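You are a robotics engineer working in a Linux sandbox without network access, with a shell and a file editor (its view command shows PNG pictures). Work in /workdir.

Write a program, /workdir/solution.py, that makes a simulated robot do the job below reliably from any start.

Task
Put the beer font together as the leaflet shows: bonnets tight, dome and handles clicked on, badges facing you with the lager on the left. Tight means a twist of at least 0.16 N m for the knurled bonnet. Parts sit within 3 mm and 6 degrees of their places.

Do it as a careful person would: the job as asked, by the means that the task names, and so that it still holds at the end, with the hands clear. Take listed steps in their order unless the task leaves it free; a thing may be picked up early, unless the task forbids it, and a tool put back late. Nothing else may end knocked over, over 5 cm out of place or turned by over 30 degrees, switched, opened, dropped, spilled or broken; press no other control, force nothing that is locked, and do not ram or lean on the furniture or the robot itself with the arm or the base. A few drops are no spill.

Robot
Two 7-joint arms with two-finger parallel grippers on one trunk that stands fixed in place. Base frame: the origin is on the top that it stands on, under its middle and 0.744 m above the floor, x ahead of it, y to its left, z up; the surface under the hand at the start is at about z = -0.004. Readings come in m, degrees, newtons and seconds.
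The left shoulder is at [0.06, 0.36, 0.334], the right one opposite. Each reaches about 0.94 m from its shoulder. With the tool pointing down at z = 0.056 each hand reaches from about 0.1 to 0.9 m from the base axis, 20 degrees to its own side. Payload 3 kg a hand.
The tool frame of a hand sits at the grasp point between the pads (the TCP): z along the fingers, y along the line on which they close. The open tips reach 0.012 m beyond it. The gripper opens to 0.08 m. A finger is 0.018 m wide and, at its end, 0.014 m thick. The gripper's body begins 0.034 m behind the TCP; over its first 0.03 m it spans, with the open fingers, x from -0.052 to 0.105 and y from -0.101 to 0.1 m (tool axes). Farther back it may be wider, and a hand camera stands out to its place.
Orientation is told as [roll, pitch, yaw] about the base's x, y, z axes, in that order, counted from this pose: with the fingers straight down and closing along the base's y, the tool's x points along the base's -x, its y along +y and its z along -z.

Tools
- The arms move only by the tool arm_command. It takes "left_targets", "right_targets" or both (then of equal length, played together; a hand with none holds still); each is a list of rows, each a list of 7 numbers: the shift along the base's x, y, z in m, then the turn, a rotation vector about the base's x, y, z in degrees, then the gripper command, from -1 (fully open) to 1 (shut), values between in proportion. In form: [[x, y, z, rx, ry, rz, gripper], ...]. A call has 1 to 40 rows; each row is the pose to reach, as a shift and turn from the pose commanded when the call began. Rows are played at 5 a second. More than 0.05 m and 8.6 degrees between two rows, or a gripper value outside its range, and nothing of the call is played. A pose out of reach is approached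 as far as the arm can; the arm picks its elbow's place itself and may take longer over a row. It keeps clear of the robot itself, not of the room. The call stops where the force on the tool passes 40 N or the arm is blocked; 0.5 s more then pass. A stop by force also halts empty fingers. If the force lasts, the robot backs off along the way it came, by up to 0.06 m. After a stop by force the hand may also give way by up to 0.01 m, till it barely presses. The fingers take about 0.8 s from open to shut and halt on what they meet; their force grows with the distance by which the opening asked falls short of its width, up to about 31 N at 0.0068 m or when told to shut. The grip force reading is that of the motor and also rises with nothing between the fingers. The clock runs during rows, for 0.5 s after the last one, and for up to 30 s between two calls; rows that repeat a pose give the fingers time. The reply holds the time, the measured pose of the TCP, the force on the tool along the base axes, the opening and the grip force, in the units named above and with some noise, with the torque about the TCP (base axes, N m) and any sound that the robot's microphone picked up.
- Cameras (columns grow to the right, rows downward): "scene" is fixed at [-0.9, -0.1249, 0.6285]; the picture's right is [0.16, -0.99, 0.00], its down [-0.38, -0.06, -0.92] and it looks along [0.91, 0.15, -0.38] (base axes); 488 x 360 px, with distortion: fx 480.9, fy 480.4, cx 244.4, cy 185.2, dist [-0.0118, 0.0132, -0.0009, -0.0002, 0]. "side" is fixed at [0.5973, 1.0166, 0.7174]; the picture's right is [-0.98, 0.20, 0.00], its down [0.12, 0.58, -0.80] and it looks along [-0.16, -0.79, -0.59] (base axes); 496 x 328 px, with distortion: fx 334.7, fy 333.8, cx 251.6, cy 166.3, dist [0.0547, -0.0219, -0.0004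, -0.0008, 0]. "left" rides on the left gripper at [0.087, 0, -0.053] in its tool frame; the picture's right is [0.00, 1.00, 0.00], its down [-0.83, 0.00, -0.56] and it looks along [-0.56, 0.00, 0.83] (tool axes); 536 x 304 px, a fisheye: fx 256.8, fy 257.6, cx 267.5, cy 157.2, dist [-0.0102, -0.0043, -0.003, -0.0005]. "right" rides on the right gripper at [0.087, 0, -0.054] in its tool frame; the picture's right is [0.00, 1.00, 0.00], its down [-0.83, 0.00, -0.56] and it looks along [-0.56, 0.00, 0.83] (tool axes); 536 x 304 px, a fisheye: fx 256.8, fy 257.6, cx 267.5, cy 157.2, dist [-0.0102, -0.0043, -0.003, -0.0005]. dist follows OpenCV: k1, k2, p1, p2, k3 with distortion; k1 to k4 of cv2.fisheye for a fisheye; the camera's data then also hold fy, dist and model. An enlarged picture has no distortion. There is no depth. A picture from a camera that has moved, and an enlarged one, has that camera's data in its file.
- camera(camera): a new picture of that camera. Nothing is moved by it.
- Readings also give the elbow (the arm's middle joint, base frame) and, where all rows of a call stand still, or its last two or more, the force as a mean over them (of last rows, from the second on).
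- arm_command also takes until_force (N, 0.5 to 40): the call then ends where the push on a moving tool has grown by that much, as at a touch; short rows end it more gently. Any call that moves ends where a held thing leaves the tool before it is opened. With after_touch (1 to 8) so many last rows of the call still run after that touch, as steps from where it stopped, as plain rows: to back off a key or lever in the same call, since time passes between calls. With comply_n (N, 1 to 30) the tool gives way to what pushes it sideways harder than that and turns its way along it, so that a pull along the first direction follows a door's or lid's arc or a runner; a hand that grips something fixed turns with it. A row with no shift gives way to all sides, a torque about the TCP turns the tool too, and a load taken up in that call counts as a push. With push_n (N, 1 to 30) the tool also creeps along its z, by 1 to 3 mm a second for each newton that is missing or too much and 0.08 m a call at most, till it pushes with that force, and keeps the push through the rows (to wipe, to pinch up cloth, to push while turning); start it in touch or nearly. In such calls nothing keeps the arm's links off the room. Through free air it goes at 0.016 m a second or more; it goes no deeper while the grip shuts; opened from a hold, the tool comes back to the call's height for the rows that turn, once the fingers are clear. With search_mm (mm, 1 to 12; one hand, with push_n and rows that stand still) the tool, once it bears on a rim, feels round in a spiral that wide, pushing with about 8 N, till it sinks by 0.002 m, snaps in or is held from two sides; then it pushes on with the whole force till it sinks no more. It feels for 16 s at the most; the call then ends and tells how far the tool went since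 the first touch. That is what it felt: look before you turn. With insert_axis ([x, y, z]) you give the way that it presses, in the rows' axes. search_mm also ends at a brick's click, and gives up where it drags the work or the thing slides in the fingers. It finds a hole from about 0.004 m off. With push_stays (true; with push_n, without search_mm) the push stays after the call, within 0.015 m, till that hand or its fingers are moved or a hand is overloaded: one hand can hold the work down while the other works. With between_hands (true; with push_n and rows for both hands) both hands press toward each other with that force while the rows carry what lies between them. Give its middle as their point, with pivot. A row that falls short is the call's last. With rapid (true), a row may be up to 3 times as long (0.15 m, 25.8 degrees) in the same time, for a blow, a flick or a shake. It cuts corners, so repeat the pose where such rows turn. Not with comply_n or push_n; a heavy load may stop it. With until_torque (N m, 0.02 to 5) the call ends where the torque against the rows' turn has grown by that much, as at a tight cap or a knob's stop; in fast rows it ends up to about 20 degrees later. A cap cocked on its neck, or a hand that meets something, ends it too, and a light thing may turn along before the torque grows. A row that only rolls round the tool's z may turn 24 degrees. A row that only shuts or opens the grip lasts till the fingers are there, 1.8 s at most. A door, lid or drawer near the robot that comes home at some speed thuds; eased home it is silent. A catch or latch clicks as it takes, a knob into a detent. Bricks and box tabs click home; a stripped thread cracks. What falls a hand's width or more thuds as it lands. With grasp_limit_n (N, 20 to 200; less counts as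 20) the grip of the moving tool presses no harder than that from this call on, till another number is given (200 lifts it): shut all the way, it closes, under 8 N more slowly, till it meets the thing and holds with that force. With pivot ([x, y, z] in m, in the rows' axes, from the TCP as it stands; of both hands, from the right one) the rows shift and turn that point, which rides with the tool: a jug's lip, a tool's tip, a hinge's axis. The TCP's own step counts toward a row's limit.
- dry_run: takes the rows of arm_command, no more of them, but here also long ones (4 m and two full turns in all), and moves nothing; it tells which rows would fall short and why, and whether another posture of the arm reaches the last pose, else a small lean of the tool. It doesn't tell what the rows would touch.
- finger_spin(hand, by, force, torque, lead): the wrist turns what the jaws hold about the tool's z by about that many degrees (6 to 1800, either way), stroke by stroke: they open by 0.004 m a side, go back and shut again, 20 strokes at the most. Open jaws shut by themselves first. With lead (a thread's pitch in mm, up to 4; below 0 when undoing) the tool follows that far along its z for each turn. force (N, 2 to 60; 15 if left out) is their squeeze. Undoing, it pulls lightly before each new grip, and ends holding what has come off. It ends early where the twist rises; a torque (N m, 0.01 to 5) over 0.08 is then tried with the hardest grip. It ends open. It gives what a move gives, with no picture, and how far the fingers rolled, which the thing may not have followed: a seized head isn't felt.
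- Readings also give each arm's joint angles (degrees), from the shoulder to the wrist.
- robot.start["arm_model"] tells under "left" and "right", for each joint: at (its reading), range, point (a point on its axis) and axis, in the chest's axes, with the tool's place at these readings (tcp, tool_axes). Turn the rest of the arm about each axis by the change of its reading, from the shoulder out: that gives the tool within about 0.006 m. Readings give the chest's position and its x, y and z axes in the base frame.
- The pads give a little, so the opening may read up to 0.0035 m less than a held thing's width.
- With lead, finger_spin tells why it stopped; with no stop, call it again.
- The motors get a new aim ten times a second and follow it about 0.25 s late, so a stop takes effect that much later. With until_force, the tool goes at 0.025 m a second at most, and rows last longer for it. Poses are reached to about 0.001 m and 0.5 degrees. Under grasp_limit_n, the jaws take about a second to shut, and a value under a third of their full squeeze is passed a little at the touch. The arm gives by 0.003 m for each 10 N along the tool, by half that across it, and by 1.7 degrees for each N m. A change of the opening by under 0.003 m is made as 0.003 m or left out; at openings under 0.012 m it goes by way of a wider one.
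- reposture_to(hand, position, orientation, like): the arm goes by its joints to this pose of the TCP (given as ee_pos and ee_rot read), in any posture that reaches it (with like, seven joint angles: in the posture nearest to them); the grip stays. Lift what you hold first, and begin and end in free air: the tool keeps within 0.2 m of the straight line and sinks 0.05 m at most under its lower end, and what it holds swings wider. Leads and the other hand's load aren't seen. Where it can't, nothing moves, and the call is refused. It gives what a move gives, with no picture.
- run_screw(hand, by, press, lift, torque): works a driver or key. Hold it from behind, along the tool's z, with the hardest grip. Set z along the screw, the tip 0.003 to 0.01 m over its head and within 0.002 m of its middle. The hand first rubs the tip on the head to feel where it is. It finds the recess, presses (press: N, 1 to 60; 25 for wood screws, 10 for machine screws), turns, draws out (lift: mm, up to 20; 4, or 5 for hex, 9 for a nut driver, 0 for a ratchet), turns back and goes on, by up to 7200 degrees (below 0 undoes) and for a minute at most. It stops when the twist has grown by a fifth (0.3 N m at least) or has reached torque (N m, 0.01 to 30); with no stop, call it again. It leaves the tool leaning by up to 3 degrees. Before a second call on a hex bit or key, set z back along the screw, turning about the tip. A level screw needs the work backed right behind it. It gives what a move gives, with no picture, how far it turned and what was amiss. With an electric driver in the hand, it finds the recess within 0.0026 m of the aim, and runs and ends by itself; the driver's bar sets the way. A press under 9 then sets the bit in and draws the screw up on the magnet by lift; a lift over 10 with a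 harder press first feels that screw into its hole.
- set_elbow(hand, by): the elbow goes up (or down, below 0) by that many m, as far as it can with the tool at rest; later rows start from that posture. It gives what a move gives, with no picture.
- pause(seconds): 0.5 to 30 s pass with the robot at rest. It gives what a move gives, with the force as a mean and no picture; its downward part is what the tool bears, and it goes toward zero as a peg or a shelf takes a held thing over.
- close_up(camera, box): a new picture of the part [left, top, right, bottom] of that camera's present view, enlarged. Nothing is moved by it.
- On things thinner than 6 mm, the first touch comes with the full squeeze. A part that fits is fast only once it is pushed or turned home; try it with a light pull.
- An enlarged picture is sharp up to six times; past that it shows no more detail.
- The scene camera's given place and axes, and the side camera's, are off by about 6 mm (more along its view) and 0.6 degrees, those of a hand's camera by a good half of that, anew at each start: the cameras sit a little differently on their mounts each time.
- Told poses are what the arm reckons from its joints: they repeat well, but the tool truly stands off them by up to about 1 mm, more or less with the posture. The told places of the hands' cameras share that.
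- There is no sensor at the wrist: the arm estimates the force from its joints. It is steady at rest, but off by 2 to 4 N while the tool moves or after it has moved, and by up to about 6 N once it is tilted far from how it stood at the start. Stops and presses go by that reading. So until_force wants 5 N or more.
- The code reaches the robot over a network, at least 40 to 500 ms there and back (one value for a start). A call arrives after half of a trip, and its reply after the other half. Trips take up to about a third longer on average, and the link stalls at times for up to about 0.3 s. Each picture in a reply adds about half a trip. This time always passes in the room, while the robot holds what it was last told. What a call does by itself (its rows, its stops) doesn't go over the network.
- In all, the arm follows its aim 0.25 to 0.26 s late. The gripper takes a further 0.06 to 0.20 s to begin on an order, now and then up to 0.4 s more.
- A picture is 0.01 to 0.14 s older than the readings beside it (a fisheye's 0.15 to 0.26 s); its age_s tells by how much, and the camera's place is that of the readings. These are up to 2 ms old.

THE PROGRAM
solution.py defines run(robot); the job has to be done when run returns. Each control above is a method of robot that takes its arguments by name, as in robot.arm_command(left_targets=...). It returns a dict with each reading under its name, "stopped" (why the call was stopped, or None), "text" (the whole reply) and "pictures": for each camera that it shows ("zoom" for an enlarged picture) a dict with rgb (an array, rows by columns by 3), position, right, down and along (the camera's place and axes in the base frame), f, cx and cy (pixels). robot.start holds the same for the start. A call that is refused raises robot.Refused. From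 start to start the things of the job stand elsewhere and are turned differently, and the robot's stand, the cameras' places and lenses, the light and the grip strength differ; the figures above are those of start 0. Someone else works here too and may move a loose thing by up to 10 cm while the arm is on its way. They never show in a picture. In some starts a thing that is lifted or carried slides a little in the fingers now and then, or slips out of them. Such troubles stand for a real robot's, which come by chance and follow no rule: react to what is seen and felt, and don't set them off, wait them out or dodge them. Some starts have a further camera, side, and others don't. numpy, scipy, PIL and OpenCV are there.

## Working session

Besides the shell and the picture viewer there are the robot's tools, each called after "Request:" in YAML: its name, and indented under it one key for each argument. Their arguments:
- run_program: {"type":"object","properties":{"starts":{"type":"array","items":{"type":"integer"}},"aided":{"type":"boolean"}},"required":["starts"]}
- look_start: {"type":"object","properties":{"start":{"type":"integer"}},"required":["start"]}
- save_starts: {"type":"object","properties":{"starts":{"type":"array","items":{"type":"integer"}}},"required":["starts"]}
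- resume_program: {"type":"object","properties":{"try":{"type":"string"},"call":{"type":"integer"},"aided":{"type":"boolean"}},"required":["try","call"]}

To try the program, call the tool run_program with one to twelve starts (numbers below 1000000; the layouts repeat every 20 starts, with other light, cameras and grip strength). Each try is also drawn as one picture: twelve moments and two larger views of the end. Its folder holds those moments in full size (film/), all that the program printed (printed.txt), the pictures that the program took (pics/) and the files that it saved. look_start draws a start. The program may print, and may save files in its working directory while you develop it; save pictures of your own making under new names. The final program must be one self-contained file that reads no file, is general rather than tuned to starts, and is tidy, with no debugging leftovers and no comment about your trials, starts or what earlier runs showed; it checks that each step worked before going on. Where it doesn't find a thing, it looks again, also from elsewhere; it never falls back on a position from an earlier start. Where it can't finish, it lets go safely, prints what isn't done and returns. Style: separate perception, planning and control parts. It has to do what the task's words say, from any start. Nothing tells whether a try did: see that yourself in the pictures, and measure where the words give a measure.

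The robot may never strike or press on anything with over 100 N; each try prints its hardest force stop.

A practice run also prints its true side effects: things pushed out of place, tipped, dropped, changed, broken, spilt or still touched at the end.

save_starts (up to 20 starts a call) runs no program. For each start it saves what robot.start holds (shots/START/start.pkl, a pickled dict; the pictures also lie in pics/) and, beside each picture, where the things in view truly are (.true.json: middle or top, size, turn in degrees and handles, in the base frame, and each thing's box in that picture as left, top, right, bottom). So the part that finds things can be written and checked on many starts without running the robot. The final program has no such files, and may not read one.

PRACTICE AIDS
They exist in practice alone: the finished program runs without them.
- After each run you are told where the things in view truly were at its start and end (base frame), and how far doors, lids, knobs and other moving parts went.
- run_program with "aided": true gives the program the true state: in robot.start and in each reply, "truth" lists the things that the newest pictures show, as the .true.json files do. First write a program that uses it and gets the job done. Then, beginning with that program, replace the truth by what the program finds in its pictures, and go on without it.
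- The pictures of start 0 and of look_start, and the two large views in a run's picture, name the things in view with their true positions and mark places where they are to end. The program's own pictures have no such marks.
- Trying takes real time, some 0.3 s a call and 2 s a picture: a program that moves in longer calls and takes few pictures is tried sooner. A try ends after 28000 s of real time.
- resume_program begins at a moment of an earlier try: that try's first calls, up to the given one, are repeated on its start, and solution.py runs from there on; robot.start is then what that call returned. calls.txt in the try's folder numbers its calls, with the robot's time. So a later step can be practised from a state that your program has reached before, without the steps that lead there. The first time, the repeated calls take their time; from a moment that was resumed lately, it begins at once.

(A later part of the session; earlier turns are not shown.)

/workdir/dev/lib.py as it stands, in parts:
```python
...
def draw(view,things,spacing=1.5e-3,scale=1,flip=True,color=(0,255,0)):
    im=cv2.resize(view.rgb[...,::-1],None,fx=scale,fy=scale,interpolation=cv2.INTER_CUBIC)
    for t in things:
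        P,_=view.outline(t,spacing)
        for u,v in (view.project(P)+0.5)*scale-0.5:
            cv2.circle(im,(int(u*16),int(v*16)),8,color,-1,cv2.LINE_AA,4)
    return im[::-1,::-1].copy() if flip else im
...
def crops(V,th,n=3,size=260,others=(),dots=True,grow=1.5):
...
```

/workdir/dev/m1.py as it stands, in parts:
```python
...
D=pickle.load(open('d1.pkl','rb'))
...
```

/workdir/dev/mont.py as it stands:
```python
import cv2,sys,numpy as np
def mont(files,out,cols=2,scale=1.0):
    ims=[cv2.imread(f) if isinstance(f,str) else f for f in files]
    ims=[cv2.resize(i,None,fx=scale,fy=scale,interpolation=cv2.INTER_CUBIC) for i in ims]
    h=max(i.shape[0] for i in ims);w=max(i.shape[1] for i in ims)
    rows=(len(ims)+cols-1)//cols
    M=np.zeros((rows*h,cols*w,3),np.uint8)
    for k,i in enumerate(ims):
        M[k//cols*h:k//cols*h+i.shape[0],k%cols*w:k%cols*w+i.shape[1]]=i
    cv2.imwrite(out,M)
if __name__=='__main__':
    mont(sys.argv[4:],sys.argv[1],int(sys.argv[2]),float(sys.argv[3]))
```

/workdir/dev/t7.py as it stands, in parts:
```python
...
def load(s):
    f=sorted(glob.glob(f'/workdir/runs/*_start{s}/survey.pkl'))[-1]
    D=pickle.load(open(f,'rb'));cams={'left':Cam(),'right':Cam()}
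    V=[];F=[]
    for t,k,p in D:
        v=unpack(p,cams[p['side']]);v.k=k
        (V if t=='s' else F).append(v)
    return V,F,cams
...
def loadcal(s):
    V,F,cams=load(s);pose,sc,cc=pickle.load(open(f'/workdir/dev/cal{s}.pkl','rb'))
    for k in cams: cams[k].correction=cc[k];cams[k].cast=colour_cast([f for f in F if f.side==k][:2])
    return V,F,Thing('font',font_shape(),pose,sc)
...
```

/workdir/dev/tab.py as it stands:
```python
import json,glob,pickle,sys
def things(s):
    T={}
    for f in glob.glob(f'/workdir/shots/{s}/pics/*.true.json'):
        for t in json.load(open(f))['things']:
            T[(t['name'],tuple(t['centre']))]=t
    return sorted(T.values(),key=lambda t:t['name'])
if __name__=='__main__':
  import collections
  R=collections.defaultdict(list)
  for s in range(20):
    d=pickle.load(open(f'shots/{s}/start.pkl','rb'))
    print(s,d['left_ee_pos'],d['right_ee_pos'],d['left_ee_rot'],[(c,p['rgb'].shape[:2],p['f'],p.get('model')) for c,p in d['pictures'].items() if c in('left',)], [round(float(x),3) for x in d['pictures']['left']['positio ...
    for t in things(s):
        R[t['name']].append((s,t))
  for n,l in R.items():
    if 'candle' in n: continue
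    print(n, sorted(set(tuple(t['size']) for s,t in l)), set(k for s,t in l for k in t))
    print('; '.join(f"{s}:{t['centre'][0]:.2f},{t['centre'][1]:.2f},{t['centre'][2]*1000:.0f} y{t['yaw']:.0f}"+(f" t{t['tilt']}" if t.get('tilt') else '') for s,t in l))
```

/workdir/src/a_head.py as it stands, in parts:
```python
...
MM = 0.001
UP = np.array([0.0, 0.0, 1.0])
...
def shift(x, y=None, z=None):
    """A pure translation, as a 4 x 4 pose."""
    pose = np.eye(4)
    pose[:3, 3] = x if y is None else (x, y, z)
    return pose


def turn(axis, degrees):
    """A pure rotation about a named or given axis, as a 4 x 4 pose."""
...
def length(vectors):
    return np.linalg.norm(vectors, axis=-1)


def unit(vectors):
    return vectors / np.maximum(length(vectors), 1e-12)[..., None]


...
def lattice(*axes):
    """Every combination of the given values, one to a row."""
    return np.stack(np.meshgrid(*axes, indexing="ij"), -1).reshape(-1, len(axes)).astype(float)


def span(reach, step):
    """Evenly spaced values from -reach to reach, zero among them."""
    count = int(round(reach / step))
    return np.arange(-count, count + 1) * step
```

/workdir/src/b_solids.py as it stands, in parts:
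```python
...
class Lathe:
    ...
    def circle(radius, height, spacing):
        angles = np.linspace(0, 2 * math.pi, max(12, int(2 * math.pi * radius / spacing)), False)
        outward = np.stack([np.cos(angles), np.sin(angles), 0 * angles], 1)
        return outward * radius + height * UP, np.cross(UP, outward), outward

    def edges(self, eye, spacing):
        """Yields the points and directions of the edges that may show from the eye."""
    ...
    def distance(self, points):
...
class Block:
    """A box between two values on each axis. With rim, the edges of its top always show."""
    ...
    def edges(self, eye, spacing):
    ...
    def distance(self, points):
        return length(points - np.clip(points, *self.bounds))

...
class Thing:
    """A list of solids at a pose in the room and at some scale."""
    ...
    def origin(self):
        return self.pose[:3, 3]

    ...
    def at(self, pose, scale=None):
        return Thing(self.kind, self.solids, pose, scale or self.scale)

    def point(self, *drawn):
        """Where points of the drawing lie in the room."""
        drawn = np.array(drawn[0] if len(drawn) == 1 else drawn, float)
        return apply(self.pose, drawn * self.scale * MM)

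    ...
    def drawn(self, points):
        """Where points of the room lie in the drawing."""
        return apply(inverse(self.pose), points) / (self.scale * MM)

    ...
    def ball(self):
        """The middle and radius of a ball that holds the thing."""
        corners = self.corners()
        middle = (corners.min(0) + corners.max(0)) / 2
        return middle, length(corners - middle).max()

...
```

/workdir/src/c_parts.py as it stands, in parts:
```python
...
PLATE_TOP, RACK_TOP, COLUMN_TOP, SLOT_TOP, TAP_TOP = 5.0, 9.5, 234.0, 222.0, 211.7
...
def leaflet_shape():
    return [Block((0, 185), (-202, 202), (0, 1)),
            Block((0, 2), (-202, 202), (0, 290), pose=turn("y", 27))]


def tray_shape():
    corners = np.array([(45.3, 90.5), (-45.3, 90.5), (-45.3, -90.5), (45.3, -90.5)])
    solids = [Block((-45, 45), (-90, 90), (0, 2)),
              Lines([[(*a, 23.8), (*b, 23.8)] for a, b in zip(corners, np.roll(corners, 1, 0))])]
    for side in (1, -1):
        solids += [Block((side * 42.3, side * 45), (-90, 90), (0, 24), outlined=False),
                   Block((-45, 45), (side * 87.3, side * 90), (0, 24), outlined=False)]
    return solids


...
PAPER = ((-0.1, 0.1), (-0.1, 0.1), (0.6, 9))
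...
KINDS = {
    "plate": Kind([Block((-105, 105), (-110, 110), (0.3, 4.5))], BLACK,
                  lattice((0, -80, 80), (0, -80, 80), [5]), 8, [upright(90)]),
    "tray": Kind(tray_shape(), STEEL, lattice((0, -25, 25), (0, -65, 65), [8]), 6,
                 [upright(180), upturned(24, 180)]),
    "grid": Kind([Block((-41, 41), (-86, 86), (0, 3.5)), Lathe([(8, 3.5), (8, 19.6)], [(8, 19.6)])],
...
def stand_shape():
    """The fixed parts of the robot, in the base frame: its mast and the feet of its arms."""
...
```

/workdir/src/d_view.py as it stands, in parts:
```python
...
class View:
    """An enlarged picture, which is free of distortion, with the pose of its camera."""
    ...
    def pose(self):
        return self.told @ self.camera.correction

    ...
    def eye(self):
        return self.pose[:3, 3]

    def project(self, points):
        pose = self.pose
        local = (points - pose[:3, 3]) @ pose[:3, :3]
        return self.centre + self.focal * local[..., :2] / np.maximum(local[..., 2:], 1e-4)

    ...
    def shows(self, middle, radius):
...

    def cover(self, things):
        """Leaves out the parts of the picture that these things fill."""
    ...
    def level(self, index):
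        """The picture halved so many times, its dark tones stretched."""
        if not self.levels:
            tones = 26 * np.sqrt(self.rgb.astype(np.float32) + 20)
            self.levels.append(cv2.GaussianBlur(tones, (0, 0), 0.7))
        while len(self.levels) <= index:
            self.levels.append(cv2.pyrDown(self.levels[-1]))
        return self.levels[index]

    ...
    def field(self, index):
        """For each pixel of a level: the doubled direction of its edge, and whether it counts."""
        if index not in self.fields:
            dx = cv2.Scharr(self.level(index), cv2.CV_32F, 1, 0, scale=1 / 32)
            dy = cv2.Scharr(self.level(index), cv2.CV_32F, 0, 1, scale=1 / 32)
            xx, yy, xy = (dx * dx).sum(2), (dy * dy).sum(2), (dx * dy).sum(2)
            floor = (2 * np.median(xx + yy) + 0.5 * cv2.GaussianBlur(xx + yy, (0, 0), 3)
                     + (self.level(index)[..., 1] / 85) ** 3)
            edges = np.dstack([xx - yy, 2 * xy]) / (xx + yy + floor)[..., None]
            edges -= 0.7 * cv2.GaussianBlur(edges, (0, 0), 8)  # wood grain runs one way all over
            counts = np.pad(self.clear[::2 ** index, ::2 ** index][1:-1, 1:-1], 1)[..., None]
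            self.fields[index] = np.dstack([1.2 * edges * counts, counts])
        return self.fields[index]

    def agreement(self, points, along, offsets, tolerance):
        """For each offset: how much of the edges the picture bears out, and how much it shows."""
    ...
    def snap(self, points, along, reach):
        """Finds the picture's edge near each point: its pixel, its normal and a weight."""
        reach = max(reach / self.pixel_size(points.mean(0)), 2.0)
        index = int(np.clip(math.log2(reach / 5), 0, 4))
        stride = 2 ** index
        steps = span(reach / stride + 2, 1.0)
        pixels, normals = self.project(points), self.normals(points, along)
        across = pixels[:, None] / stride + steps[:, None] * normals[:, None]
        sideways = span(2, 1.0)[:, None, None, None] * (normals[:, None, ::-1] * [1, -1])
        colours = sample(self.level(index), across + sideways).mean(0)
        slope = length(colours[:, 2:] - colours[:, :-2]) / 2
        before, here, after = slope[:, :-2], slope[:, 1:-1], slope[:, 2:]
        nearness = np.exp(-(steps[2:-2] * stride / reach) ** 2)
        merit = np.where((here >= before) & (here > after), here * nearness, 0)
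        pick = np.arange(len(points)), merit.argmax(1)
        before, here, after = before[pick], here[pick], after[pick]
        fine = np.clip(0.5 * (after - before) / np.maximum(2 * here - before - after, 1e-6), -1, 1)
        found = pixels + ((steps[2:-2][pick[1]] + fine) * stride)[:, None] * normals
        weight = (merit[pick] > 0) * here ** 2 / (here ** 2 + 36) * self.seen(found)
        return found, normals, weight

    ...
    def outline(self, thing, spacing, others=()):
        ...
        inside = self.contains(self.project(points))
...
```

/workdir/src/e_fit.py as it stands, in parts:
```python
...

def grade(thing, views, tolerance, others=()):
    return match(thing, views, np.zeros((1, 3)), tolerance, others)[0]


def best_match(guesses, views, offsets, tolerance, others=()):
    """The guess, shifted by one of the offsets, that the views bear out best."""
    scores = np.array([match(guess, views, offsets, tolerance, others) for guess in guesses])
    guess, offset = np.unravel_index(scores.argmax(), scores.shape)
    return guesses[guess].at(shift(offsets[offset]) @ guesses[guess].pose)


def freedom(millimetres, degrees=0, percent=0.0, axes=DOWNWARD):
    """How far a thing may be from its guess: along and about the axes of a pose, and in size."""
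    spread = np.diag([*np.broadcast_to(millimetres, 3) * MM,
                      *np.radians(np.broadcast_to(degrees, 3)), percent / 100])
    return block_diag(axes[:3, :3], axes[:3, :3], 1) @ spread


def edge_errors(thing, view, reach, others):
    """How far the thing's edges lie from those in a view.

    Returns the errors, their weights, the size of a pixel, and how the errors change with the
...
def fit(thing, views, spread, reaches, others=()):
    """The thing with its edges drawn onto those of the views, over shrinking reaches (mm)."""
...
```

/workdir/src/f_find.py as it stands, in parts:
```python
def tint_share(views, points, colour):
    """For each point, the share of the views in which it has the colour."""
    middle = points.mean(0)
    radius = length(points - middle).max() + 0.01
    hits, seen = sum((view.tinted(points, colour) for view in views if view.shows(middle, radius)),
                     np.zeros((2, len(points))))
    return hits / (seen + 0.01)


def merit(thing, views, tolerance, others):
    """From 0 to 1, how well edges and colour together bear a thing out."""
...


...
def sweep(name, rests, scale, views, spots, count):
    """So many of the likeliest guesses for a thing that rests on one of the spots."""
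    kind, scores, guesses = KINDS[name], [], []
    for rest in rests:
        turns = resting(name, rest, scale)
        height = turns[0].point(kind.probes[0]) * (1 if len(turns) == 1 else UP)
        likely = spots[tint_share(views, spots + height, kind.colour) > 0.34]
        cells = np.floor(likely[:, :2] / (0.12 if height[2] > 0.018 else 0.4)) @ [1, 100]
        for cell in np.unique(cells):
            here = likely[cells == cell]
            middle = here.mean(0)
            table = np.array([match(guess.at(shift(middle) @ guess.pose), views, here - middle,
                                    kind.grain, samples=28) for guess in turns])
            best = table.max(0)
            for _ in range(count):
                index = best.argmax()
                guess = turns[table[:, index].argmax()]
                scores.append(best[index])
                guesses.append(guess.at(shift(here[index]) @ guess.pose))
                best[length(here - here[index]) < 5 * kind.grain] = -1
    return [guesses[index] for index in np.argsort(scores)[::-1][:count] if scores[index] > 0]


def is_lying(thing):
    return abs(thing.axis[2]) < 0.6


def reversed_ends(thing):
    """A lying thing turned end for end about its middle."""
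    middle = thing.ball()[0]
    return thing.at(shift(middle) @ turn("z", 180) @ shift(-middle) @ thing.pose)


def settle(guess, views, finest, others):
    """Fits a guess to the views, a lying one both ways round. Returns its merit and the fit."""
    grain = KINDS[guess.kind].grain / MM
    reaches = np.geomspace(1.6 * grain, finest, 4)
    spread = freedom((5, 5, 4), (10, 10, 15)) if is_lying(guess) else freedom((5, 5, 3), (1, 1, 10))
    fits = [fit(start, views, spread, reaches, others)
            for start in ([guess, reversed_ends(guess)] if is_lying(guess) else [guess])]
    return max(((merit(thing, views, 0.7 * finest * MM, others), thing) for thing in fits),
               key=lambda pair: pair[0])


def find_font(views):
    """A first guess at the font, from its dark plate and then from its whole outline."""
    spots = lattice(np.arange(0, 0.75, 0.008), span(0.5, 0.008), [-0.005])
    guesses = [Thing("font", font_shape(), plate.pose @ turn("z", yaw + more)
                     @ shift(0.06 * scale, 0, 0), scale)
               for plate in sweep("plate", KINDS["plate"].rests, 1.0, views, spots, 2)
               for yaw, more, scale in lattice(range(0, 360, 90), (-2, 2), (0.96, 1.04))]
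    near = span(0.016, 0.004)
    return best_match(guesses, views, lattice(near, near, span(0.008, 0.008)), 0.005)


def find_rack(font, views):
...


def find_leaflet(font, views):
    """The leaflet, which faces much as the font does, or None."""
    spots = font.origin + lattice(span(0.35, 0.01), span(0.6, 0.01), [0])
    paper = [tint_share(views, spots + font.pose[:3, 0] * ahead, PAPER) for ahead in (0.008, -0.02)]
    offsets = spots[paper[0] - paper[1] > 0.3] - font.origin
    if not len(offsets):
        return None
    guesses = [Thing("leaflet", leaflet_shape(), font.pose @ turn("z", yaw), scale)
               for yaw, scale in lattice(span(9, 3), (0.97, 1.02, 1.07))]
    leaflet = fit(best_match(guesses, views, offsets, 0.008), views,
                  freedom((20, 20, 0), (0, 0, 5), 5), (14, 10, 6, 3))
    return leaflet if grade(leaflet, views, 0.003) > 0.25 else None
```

View /workdir/v/a.png

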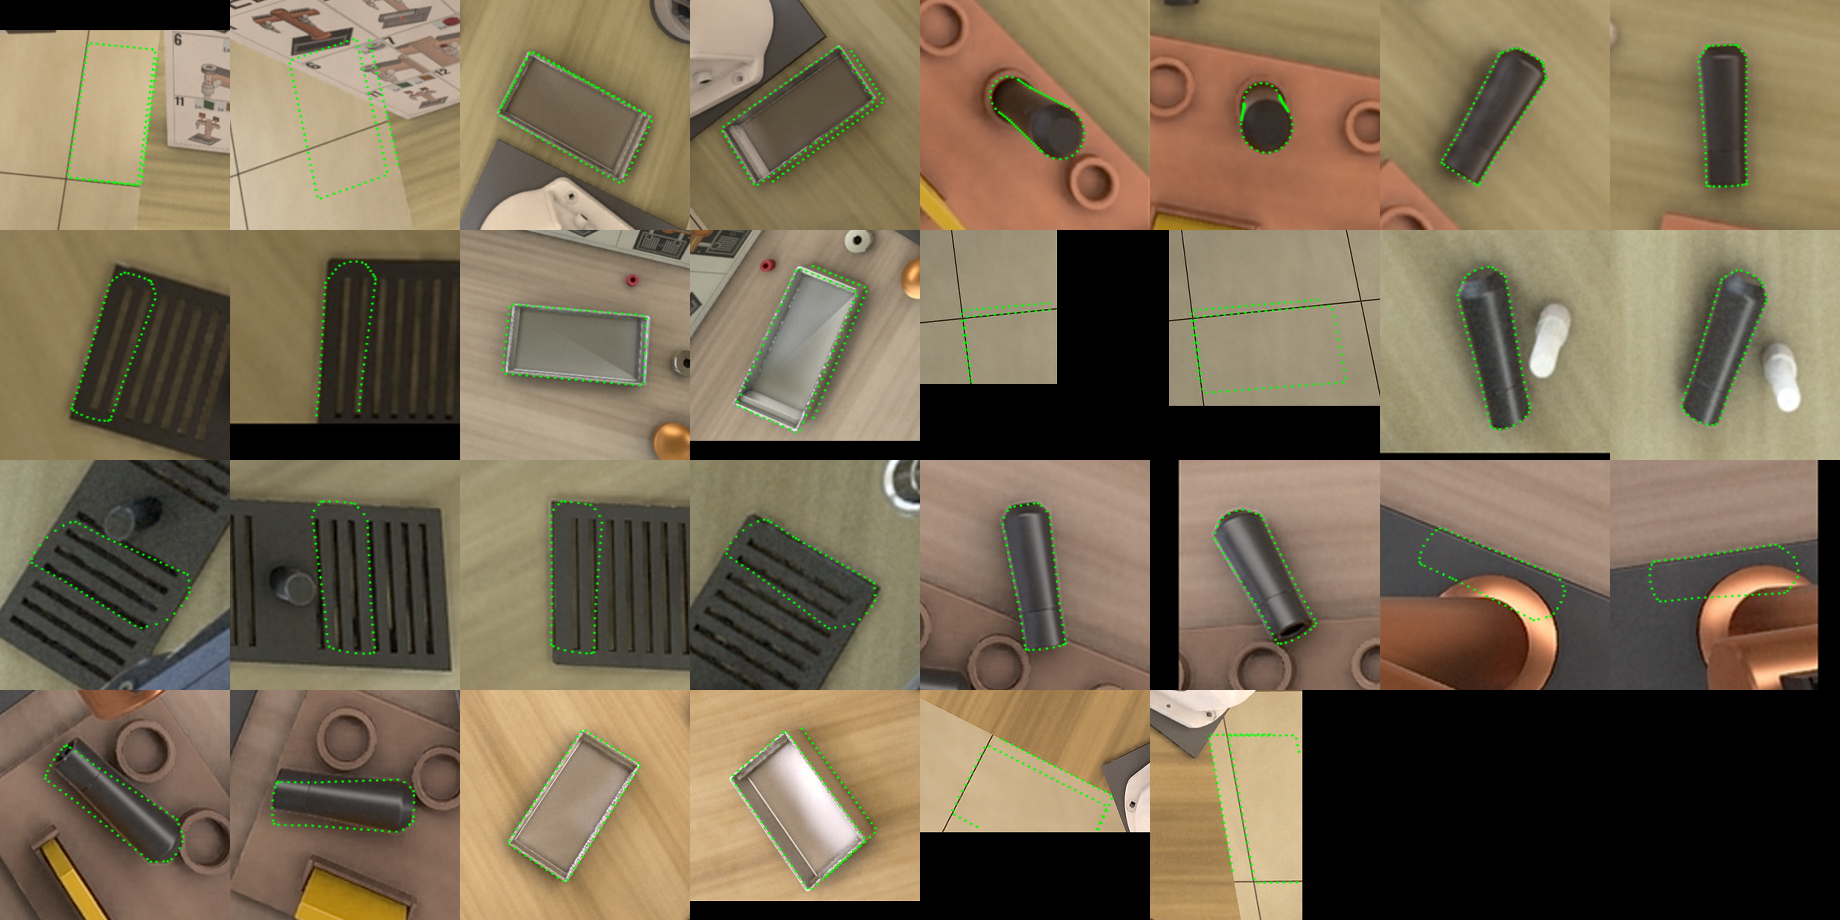

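```bash
cd /workdir && python3 - <<'EOF'
p='src/c_parts.py';s=open(p).read()
s=s.replace("solids = [Block((-45, 45), (-90, 90), (0, 2)),","solids = [Block((-45, 45), (-90, 90), (0, 2), outlined=False),")
s=s.replace('''            Block((0, 2), (-202, 202), (0, 290), pose=turn("y", 27))]''','''            Block((0, 2), (-202, 202), (0, 290), pose=turn("y", 27)),
            Block((132, 185), (-190, 190), (1, 250), outlined=False)]''')
open(p,'w').write(s)

p='src/e_fit.py';s=open(p).read()
a=s.index('def grade');b=s.index('def best_match')
s=s[:a]+'''def grade(thing, views, tolerance, others=()):
    """From 0 to 1, how well the views show the thing's edges. Its worst side counts for more."""
    middle, radius = thing.ball()
    sums, most = np.zeros((2, 4)), 1
    for view in views:
        if not view.shows(middle, 0.4 * radius):
            continue
        points, along = thing.outline(view.eye, radius / 20, [*others, *view.hand])
        outward = np.cross(along, points - view.eye)
        outward *= np.sign((outward * (points - middle)).sum(1))[:, None]
        across = np.cross(unit(middle - view.eye), thing.pose[:3, 1])
        sides = np.round(np.arctan2(outward @ across, outward @ thing.pose[:3, 1]) * 2 / math.pi) % 4
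        for side in np.unique(sides):
            sums[:, int(side)] += view.agreement(points[sides == side], along[sides == side],
                                                 np.zeros((1, 3)), tolerance)[:, 0]
        most = max(most, len(points))
    overall = sums[0].sum() / (sums[1].sum() + most * min(0.05 * len(views), 0.5))
    return 0.6 * overall + 0.4 * ((sums[0] + 4 * overall) / (sums[1] + 4)).min()


'''+s[b:]
open(p,'w').write(s)

p='src/f_find.py';s=open(p).read()
a=s.index('def settle');b=s.index('def find_font')
s=s[:a]+'''def settle(guess, views, finest, others, doubt=1.0):
    """Fits a guess to the views, a lying one both ways round. Returns its merit and the fit."""
    grain, fits = KINDS[guess.kind].grain * doubt, []
    near = span(1.5 * grain, 0.5 * grain)
    tilt = 10 if is_lying(guess) else 1
    turns = (0, -6, 6) if is_lying(guess) else (0,)
    for way in (0, 180) if is_lying(guess) else (0,):
        start = best_match([spun(guess, way + more) for more in turns], views,
                           lattice(near, near, span(0.003, 0.003)), 0.5 * grain, others)
        fits.append(fit(start, views, freedom((5, 5, 3), (tilt, tilt, 10)),
                        np.geomspace(grain / MM, finest, 4), others))
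    return max(((merit(thing, views, 0.7 * finest * MM, others), thing) for thing in fits),
               key=lambda pair: pair[0])


'''+s[b:]
a=s.index('def reversed_ends');b=s.index('def settle')
s=s[:a]+'''def spun(thing, degrees):
    """The thing turned about the vertical through its middle."""
    middle = thing.ball()[0]
    return thing.at(shift(middle) @ turn("z", degrees) @ shift(-middle) @ thing.pose)


'''+s[b:]
s=s.replace('''    paper = [tint_share(views, spots + font.pose[:3, 0] * ahead, PAPER) for ahead in (0.008, -0.02)]
    offsets = spots[paper[0] - paper[1] > 0.3] - font.origin
''','''    face = lattice([0.01, 0.05, 0.1], span(0.15, 0.075), [0]) @ font.pose[:3, :3].T
    paper = np.mean([tint_share(views, spots + point, PAPER) for point in face], 0)
    offsets = spots[paper - tint_share(views, spots - 0.03 * font.pose[:3, 0], PAPER) > 0.3]
    offsets -= font.origin
''')
s+='''
class Scene:
    """Where everything is believed to be."""

    def __init__(self, font, views):
        self.font = font
        self.stand = Thing("stand", stand_shape(), np.eye(4))
        self.beyond = Thing("beyond", [Block((330, 900), (-900, 900), (0, 270))], font.pose)
        self.loose, self.fitted, self.leaflets = [], [], []
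        self.mask(views)
        self.rack = find_rack(font, views)
        self.leaflets = list(filter(None, [find_leaflet(font, views)]))

    @property
    def table(self):
        return self.font.origin[2]

    def things(self, without=None):
        everything = [self.font, self.rack, self.stand, self.beyond, *self.leaflets, *self.fitted,
                      *self.loose]
        return [thing for thing in everything if thing is not without]

    def near(self, thing, views, without=None):
        """The things that may hide some of this one in the views."""
        middle, radius = thing.ball()
        eyes = np.unique([view.eye.round(2) for view in views], axis=0)
        sight = np.linspace(middle, eyes, 30).reshape(-1, 3)
        return [other for other in self.things(without or thing)
                if other.distance(sight).min() < radius]

    def mask(self, views):
        """Leaves the tall fixed things out of views of the table."""
        font = self.font
        tall = Thing("font", font.solids[2:], font.pose, font.scale)
        for view in views:
            view.cover([tall, self.stand, *self.leaflets, *view.hand])

    def spots(self, step, around=None, radius=0.0):
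        """Places on which a loose thing may rest, all over the table or around a point."""
        if around is None:
            spots = lattice(np.arange(-0.28, 0.8, step), span(0.7, step), [self.table])
        else:
            spots = lattice(around[0] + span(radius, step), around[1] + span(radius, step),
                            [self.table])
        spots = spots[self.beyond.distance(spots) > 0.001]
        tops = {"font": PLATE_TOP, "rack": RACK_TOP, "tray": 2, "grid": 3.5}
        for base in self.things():
            if base.kind in tops:
                on = base.solids[0].distance(base.drawn(spots) * [1, 1, 0]) < 1
                spots[on, 2] = base.point(0, 0, tops[base.kind])[2]
        return spots

    def seek(self, name, views, count, spots, any_rest=False, without=None):
        """Up to so many things of a kind that the views show, with their merits, the best first."""
        kind, found = KINDS[name], []
        rests = kind.rests if any_rest else kind.rests[:kind.usual]
        taken = [thing for thing in self.things(without) if thing not in (self.font, self.rack)]
        for thing in taken:
            if thing.kind in (name, "grid") and thing in self.loose:
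                spots = spots[thing.distance(spots) > 0.004]
        fits = [settle(guess, views, 1.3, self.near(guess, views, without))
                for guess in sweep(name, rests, self.font.scale, views, spots, 3 + 3 * count)]
        for score, thing in sorted(fits, key=lambda pair: -pair[0]):
            core = thing.point(kind.probes)
            if all((other.distance(core) < 0.002).mean() < 0.3 for other in taken):
                found.append((score, thing))
                taken.append(thing)
        return found[:count]

'''
open(p,'w').write(s)
EOF
cat > dev/t10.py <<'EOF'
from t7 import *
import time,sys
from tab import things
NAMES={'grid':1,'tray':1,'dome':1,'lager badge':1,'cider badge':1,'seal':2,'bonnet':2,'piston':2,'handle':2}
stand=Thing('s',stand_shape(),np.eye(4));ims=[]
for s in sys.argv[1:]:
    s,*show=s.split(':');s=int(s)
    V,F,f=loadcal(s);T=things(s);t=time.time()
    S=Scene(f,V);S.mask(V);l=S.leaflets[0];L=[x for x in T if 'leaflet' in x['name']]
    print(s,'leaf',round(grade(l,loadcal(s)[0],.003),2),L and l.drawn(L[0]['centre']).round(),end='')
    for n,c in NAMES.items():
        R=S.seek(n,V,c+1,S.spots(1.25*KINDS[n].grain));out=[]
        for m,th in R:
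            e=min([length(th.ball()[0]-x['centre']) for x in T if n in x['name']]+[9])
            out.append(f'{m*100:.0f}{"L" if is_lying(th) else ""}'+(f':{e*1e3:.0f}' if e<0.02 else 'x'))
            if n in show: ims+=crops(V,th,2,230)
        S.loose+=[th for m,th in R[:c]]
        print(f' {n[:4]}',' '.join(out),end=';')
    print(f' {time.time()-t:.0f}s')
    pickle.dump([(x.kind,x.pose,x.scale) for x in [S.rack,l]+S.loose],open(f'sc{s}.pkl','wb'))
if ims: mont(ims,'../v/a.png',8)
EOF
cd dev; (timeout 550 python3 -u t10.py 0 1 2 3 4 > /tmp/a.txt 2>&1 &  timeout 550 python3 -u t10.py 5 6 7 8 9 10 > /tmp/b.txt 2>&1; wait); cat /tmp/a.txt /tmp/b.txt | tail -24
```

```text
0 leaf 0.33 [ 95.  -0. 132.] grid 71:1 32x; tray 47:1 26:17; dome 57:1 3x; lage 62:1 5x; cide 49:2 7:14; seal 74:0 73:1; bonn 50:1 44:1 23x; pist 63:1 57:1 13Lx; hand 58L:1 46L:1 15Lx; 41s
1 leaf 0.27 [ 93.   0. 129.] grid 72:1 29x; tray 36:4 30x; dome 48:1 7x; lage 55:0 4x; cide 48:1; seal 69:1 68:1; bonn 51:2 46:2 13x; pist 55:1 52:1 15Lx; hand 63L:2 50L:2 29Lx; 45s
2 leaf 0.27 [ 87.   1. 123.] grid 76:1 19x; tray 29x 28:4; dome 62:2 2x; lage 67:1 3x; cide 55:2 2x; seal 76:2 72:2; bonn 41:2 38:2 16x; pist 62:1 47:1 17Lx; hand 45L:2 30Lx 26L:9; 46s
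3 leaf 0.33 [ 97. -23. 136.] grid 75:1 26x; tray 46:4 25x; dome 60:1 11x; lage 66:1 6x; cide 52:1; seal 73:0 67:1 33:7; bonn 45:0 40:1 13x; pist 56:1 51:1 18Lx; hand 53L:0 51L:1 23Lx; 49s
4 leaf 0.41 [ 90.  -1. 125.] grid 69:2 28x; tray 58:2 24x; dome 63:2 7x; lage 55:2 5x; cide 51:2 2x; seal 74:1 74:1; bonn 55:2 39:2 25x; pist 63:2 56:2 16Lx; hand 48L:2 46L:2 6Lx; 38s
Traceback (most recent call last):
  File "/workdir/dev/t10.py", line 9, in <module>
    S=Scene(f,V);S.mask(V);l=S.leaflets[0];L=[x for x in T if 'leaflet' in x['name']]
                             ~~~~~~~~~~^^^
IndexError: list index out of range
```

```bash
cd /workdir && sed -i 's/grade(leaflet, views, 0.003) > 0.25/grade(leaflet, views, 0.003) > 0.1/' src/f_find.py && cd dev && python3 t10.py 2:tray:handle && cat > t8.py <<'EOF'
from t7 import *
from m1 import D
a=cv2.imread('../v/a.png')
V,_,f=loadcal(8);cam=V[0].camera
W=[View(D[i],cam,shift(0,0,3),.08) for i in(65,66)]
th=fit(Thing('tray',tray_shape(),shift(0.143,0.115,f.origin[2])@turn('z',77),f.scale),W,freedom((5,5,0),(0,0,5)),(4,2,1,.5));print(th.origin)
ims=[]
for v in W:
  for p in((45,90,20),(-45,-90,20)):
    c=v.project(th.point(*p)*.85+.15*th.point(0,0,20));k=3;M=np.array([[k,0,230-k*c[0]],[0,k,230-k*c[1]]])
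    im=cv2.warpAffine(v.rgb[...,::-1],M,(460,460),flags=cv2.INTER_CUBIC)
    for u,w in (v.project(v.outline(th,.006)[0])-c)*k+230: cv2.circle(im,(int(u),int(w)),1,(0,255,0),-1)
    ims.append(im[::-1,::-1])
mont([a,np.hstack(ims)],'../v/a.png',1)
EOF
python3 t8.py
```

```text
2 leaf 0.27 [ 87.   1. 123.] grid 76:1 19x; tray 29x 28:4; dome 62:2 2x; lage 67:1 3x; cide 55:2 2x; seal 76:2 72:2; bonn 41:2 38:2 16x; pist 62:1 47:1 17Lx; hand 45L:2 30Lx 26L:9; 43s
[ 0.142  0.116 -0.003]
```

View /workdir/v/a.png

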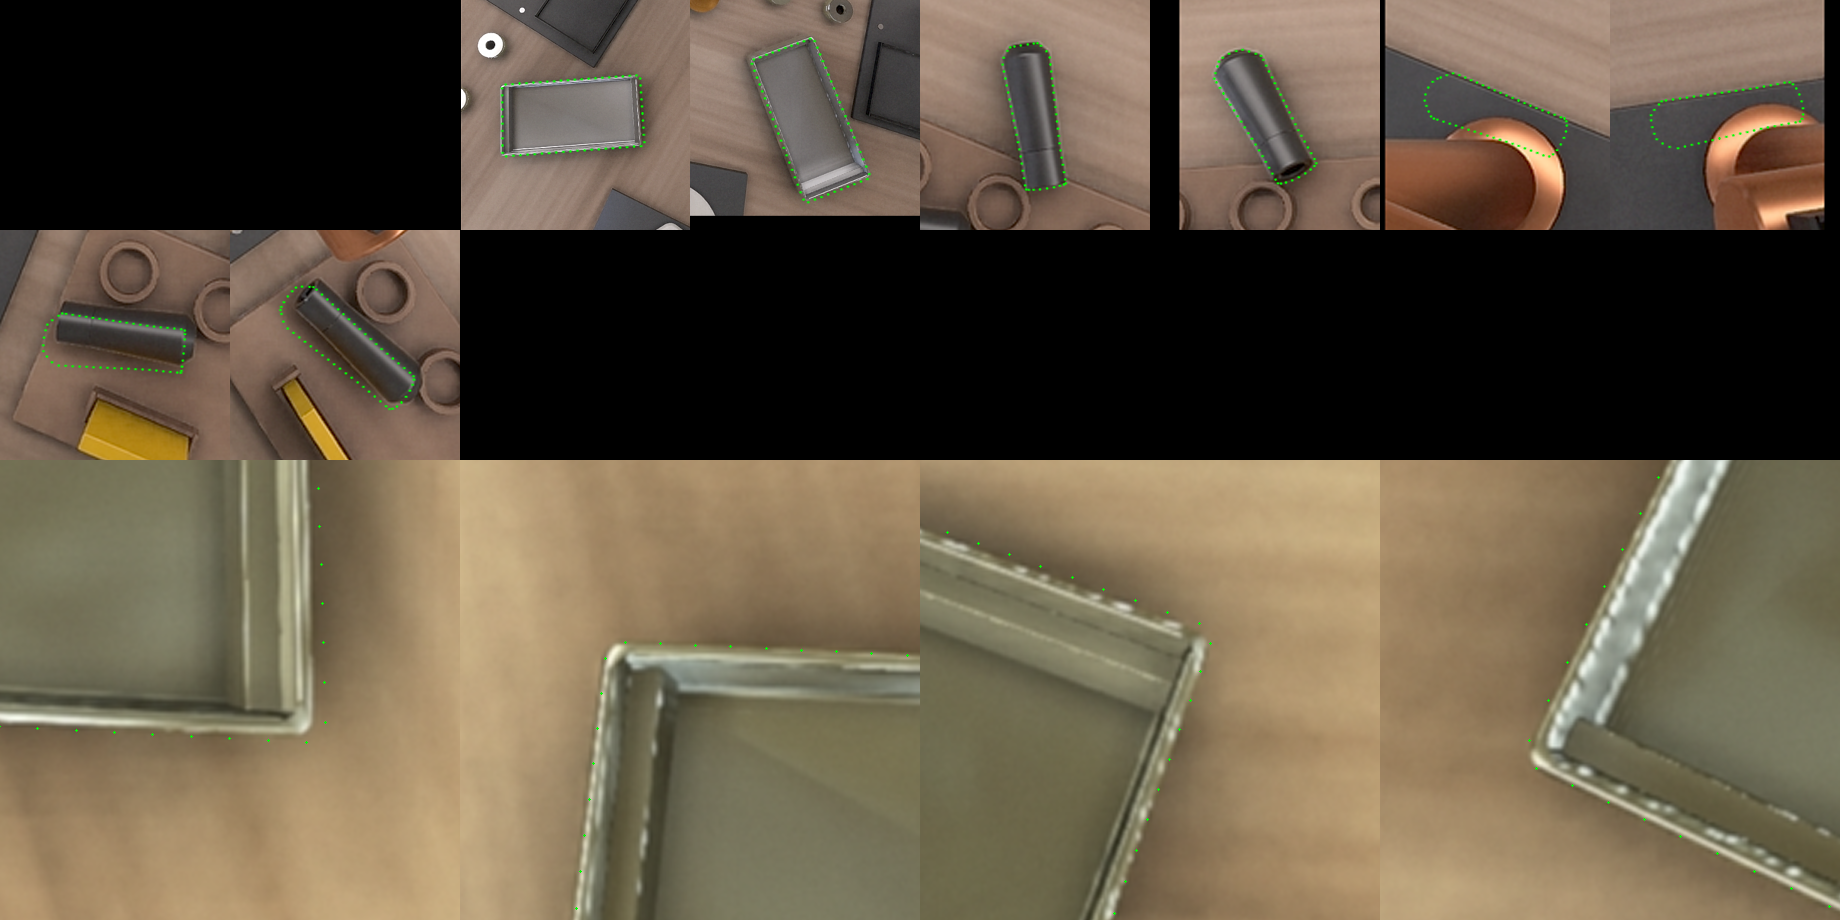

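```bash
cd /workdir && python3 - <<'EOF'
p='src/d_view.py';s=open(p).read()
s=s.replace('''        """The picture halved so many times, its dark tones stretched."""''','''        """The picture halved so many times, its dark tones stretched and its colours deepened."""''')
s=s.replace('''            self.levels.append(cv2.GaussianBlur(tones, (0, 0), 0.7))''','''            hues = cv2.GaussianBlur(tones - tones.mean(2, keepdims=True), (0, 0), 1.0)
            self.levels.append(cv2.GaussianBlur(tones, (0, 0), 0.7) + 2 * hues)''')
s=s.replace("(self.level(index)[..., 1] / 85) ** 3","(self.level(index).mean(2) / 85) ** 3")
s=s.replace("merit = np.where((here >= before) & (here > after), here * nearness, 0)","merit = np.where((here >= before) & (here > after), here / (here + 15) * nearness, 0)")
open(p,'w').write(s)
p='src/f_find.py';s=open(p).read()
a=s.index('def spun');b=s.index('def find_font')
s=s[:a]+'''def spun(thing, axis, degrees):
    """The thing turned about an axis through its middle."""
    middle = thing.ball()[0]
    return thing.at(shift(middle) @ turn(axis, degrees) @ shift(-middle) @ thing.pose)


def home_in(thing, views, reach, finest, others, height=0.0):
    """Searches about a resting thing's place, from coarse to fine, then fits it to the views."""
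    axes = [UP, thing.pose[:3, 1]] if is_lying(thing) else [UP] * (not is_round(thing))
    tolerance = reach / 6
    offsets = lattice(span(reach, tolerance), span(reach, tolerance), span(height, 0.003))
    while True:
        angle = math.degrees(2 * tolerance / thing.ball()[1])
        guesses = [thing] + [spun(thing, axis, sign * angle) for axis in axes for sign in (1, -1)]
        thing = best_match(guesses, views, offsets, tolerance, others)
        if tolerance < finest * MM:
            break
        tolerance *= 0.6
        near = span(4 * tolerance, 0.8 * tolerance)
        offsets = lattice(near, near, span(min(height, tolerance), tolerance))
    tilt = 10 if is_lying(thing) else 1
    return fit(thing, views, freedom((5, 5, 2), (tilt, tilt, 10)),
               np.array([2.2, 1.6, 1, 1]) * finest, others)


def settle(guess, views, reach, finest, others, height=0.0):
    """Homes in on a guess, a lying one both ways round. Returns its merit and the fit."""
    fits = [home_in(spun(guess, UP, way), views, reach, finest, others, height)
            for way in ((0, 180) if is_lying(guess) else (0,))]
    return max(((merit(thing, views, 0.7 * finest * MM, others), thing) for thing in fits),
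               key=lambda pair: pair[0])


'''+s[b:]
s=s.replace('''def is_lying(thing):''','''def is_round(thing):
    return isinstance(thing.solids[0], Lathe)


def is_lying(thing):''')
s=s.replace("settle(guess, views, 1.3, self.near(guess, views, without))","settle(guess, views, 3 * kind.grain, 1.3, self.near(guess, views, without), 0.003)")
s=s.replace("return hits / (seen + 0.01)","return hits / (seen + min(0.02 * len(views), 0.4))")
open(p,'w').write(s)
EOF
cd dev; (timeout 550 python3 -u t10.py 0 1 2 3 4 > /tmp/a.txt 2>&1 &  timeout 550 python3 -u t10.py 5 6 7 8 9 10 > /tmp/b.txt 2>&1; wait); cat /tmp/a.txt /tmp/b.txt | tail -24
```

```text
0 leaf 0.34 [ 95.  -0. 132.] grid 68:1 27x; tray 53:1 53:1; dome 63:1 2x; lage 58:1 7x; cide 54:2 3x; seal 81:1 80:1; bonn 51:0 44:1 23x; pist 66:0 63:1 11Lx; hand 64L:1 50L:1 14Lx; 55s
1 leaf 0.29 [ 93.   0. 129.] grid 69:1 21x; tray 52:2 52:2; dome 58:1 8x; lage 55:1 17x; cide 57:1; seal 79:1 78:1; bonn 56:2 52:1 13x; pist 58:1 58:1 15Lx; hand 63L:2 55L:2 27Lx; 57s
2 leaf 0.33 [ 87.  -6. 123.] grid 74:1 -0x; tray 50:2 50:2; dome 68:2 1x; lage 62:1 2x; cide 61:2; seal 80:2 78:2; bonn 45:1 45:2 12x; pist 65:1 56:1 17Lx; hand 52L:0 37L:3 22Lx; 56s
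3 leaf 0.28 [ 97. -29. 136.] grid 73:1 17x; tray 52:2 52:2; dome 68:1 17x; lage 62:1 9x; cide 60:1; seal 80:0 72:1 3x; bonn 47:0 41:1 14x; pist 59:1 56:1 22Lx; hand 58L:1 55L:0 4x; 62s
4 leaf 0.44 [ 90.  -1. 125.] grid 68:2 31x; tray 58:2 24x; dome 70:2 7x; lage 52:2 17x; cide 57:3; seal 79:1 78:1; bonn 57:2 44:2 20x; pist 63:2 58:2 16Lx; hand 51L:2 45L:2 15Lx; 51s
5 leaf 0.28 [ 92.   1. 128.] grid 67:1 22x; tray 47:1 47:1; dome 67:1 18x; lage 56:1; cide 47:2; seal 82:1 81:1 4x; bonn 51:2 48:1 15x; pist 66L:1 64L:1 16Lx; hand 54L:1 49L:1 6x; 55s
6 leaf 0.17 [] grid 68:1 27x; tray 59:1 59:1; dome 60:1 6x; lage 54:1 10:10; cide 51:2 4x; seal 76:1 75:1 2:19; bonn 48:1 45:1 14x; pist 68:1 63:1 19Lx; hand 68L:1 51L:1 15Lx; 59s
7 leaf 0.22 [ 90. -48. 125.] grid 70:1 51x; tray 53:1 53:1; dome 67:1 2x; lage 55:2 16x; cide 52:3; seal 70:1 70:1 1:16; bonn 46:2 41:3 14x; pist 61:1 53L:1 20Lx; hand 48L:1 41L:2 17Lx; 56s
8 leaf 0.47 [ 89.  -0. 125.] grid 24:16 23x; tray 44:2 44:2; dome 64:2 12x; lage 56:1; cide 52:2; seal 79:1 79:1; bonn 47:2 45:1 20x; pist 52:1 43:1 18Lx; hand 59L:1 55L:1 13x; 49s
9 leaf 0.28 [ 91.  -4. 127.] grid 66:1 26x; tray 47:1 46:1; dome 68:2 15x; lage 58:1 4x; cide 59:1; seal 79:1 78:1; bonn 46:1 41:1 19x; pist 63:1 58:0 26Lx; hand 61:2 55L:1 26x; 46s
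10 leaf 0.49 [ 90.  -1. 126.] grid 70:2 29x; tray 53:2 53:2; dome 60:2 8x; lage 59:2 18x; cide 59:2; seal 79:2 79:1; bonn 49:0 46:2 11x; pist 62:1 59L:1 20Lx; hand 54L:1 53L:1 25Lx; 58s
```

```bash
cd /workdir && python3 - <<'EOF'
p='src/f_find.py';s=open(p).read()
a=s.index('            best = table.max(0)');b=s.index('    return [guesses[index] for')
s=s[:a]+'''            top = np.argsort(-table.max(0))[:1500]
            here, best, best_turn = here[top], table.max(0)[top], table.argmax(0)[top]
            points = here[:, None] + probes[best_turn]
            tint = tint_share(views, points.reshape(-1, 3), kind.colour).reshape(len(top), -1)
            best *= 0.2 + tint.mean(1)
            for _ in range(count):
                index = best.argmax()
                guess = turns[best_turn[index]]
                scores.append(best[index])
                guesses.append(guess.at(shift(here[index]) @ guess.pose))
                best[length(here - here[index]) < 5 * kind.grain] = -1
'''+s[b:]
s=s.replace('''        height = turns[0].point(kind.probes[0]) * (1 if len(turns) == 1 else UP)''','''        probes = np.array([guess.point(kind.probes) for guess in turns])
        height = probes[:, 0].mean(0)''')
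s=s.replace("if all((other.distance(core) < 0.002).mean() < 0.3 for other in taken):","""if all((other.distance(core) < 0.002).mean() < 0.3
                   and length(other.ball()[0] - thing.ball()[0]) > 0.01 for other in taken):""")
s=s.replace("samples=28","samples=32")
open(p,'w').write(s)
EOF
cd dev; python3 t10.py 8:grid 7:grid & cat > t8.py <<'EOF'
from t7 import *
ims=[]
for s in(3,6,7):
    V,F,f=loadcal(s);k,p,sc=pickle.load(open(f'sc{s}.pkl','rb'))[1];l=Thing(k,leaflet_shape(),p,sc);print(sc)
    ims+=[draw(V[i],[l],.01,.55) for i in(0,3,6,8,17,20)]
mont(ims,'../v/b.png',6)
EOF
python3 t8.py; wait; python3 mont.py ../v/a.png 1 1 ../v/b.png ../v/a.png; python3 -c "
import cv2;a=cv2.imread('../v/a.png');cv2.imwrite('../v/a.png',a[:1115])"
```

```text
0.97
0.97
1.02
8 leaf 0.47 [ 89.  -0. 125.] grid 31x 30x; tray 44:2 28:11; dome 64:2 12x; lage 56:1; cide 52:2; seal 79:1 79:1; bonn 47:2 45:1 19x; pist 52:1 43:1 18Lx; hand 59L:1 55L:1 31Lx; 54s
7 leaf 0.22 [ 90. -48. 125.] grid 70:1 31x; tray 53:1 33:13; dome 67:1 1x; lage 55:2 10x; cide 52:3; seal 70:1 70:1 1:16; bonn 46:2 41:3 15x; pist 61:1 53L:1 20Lx; hand 48L:1 38L:3 23Lx; 57s
```

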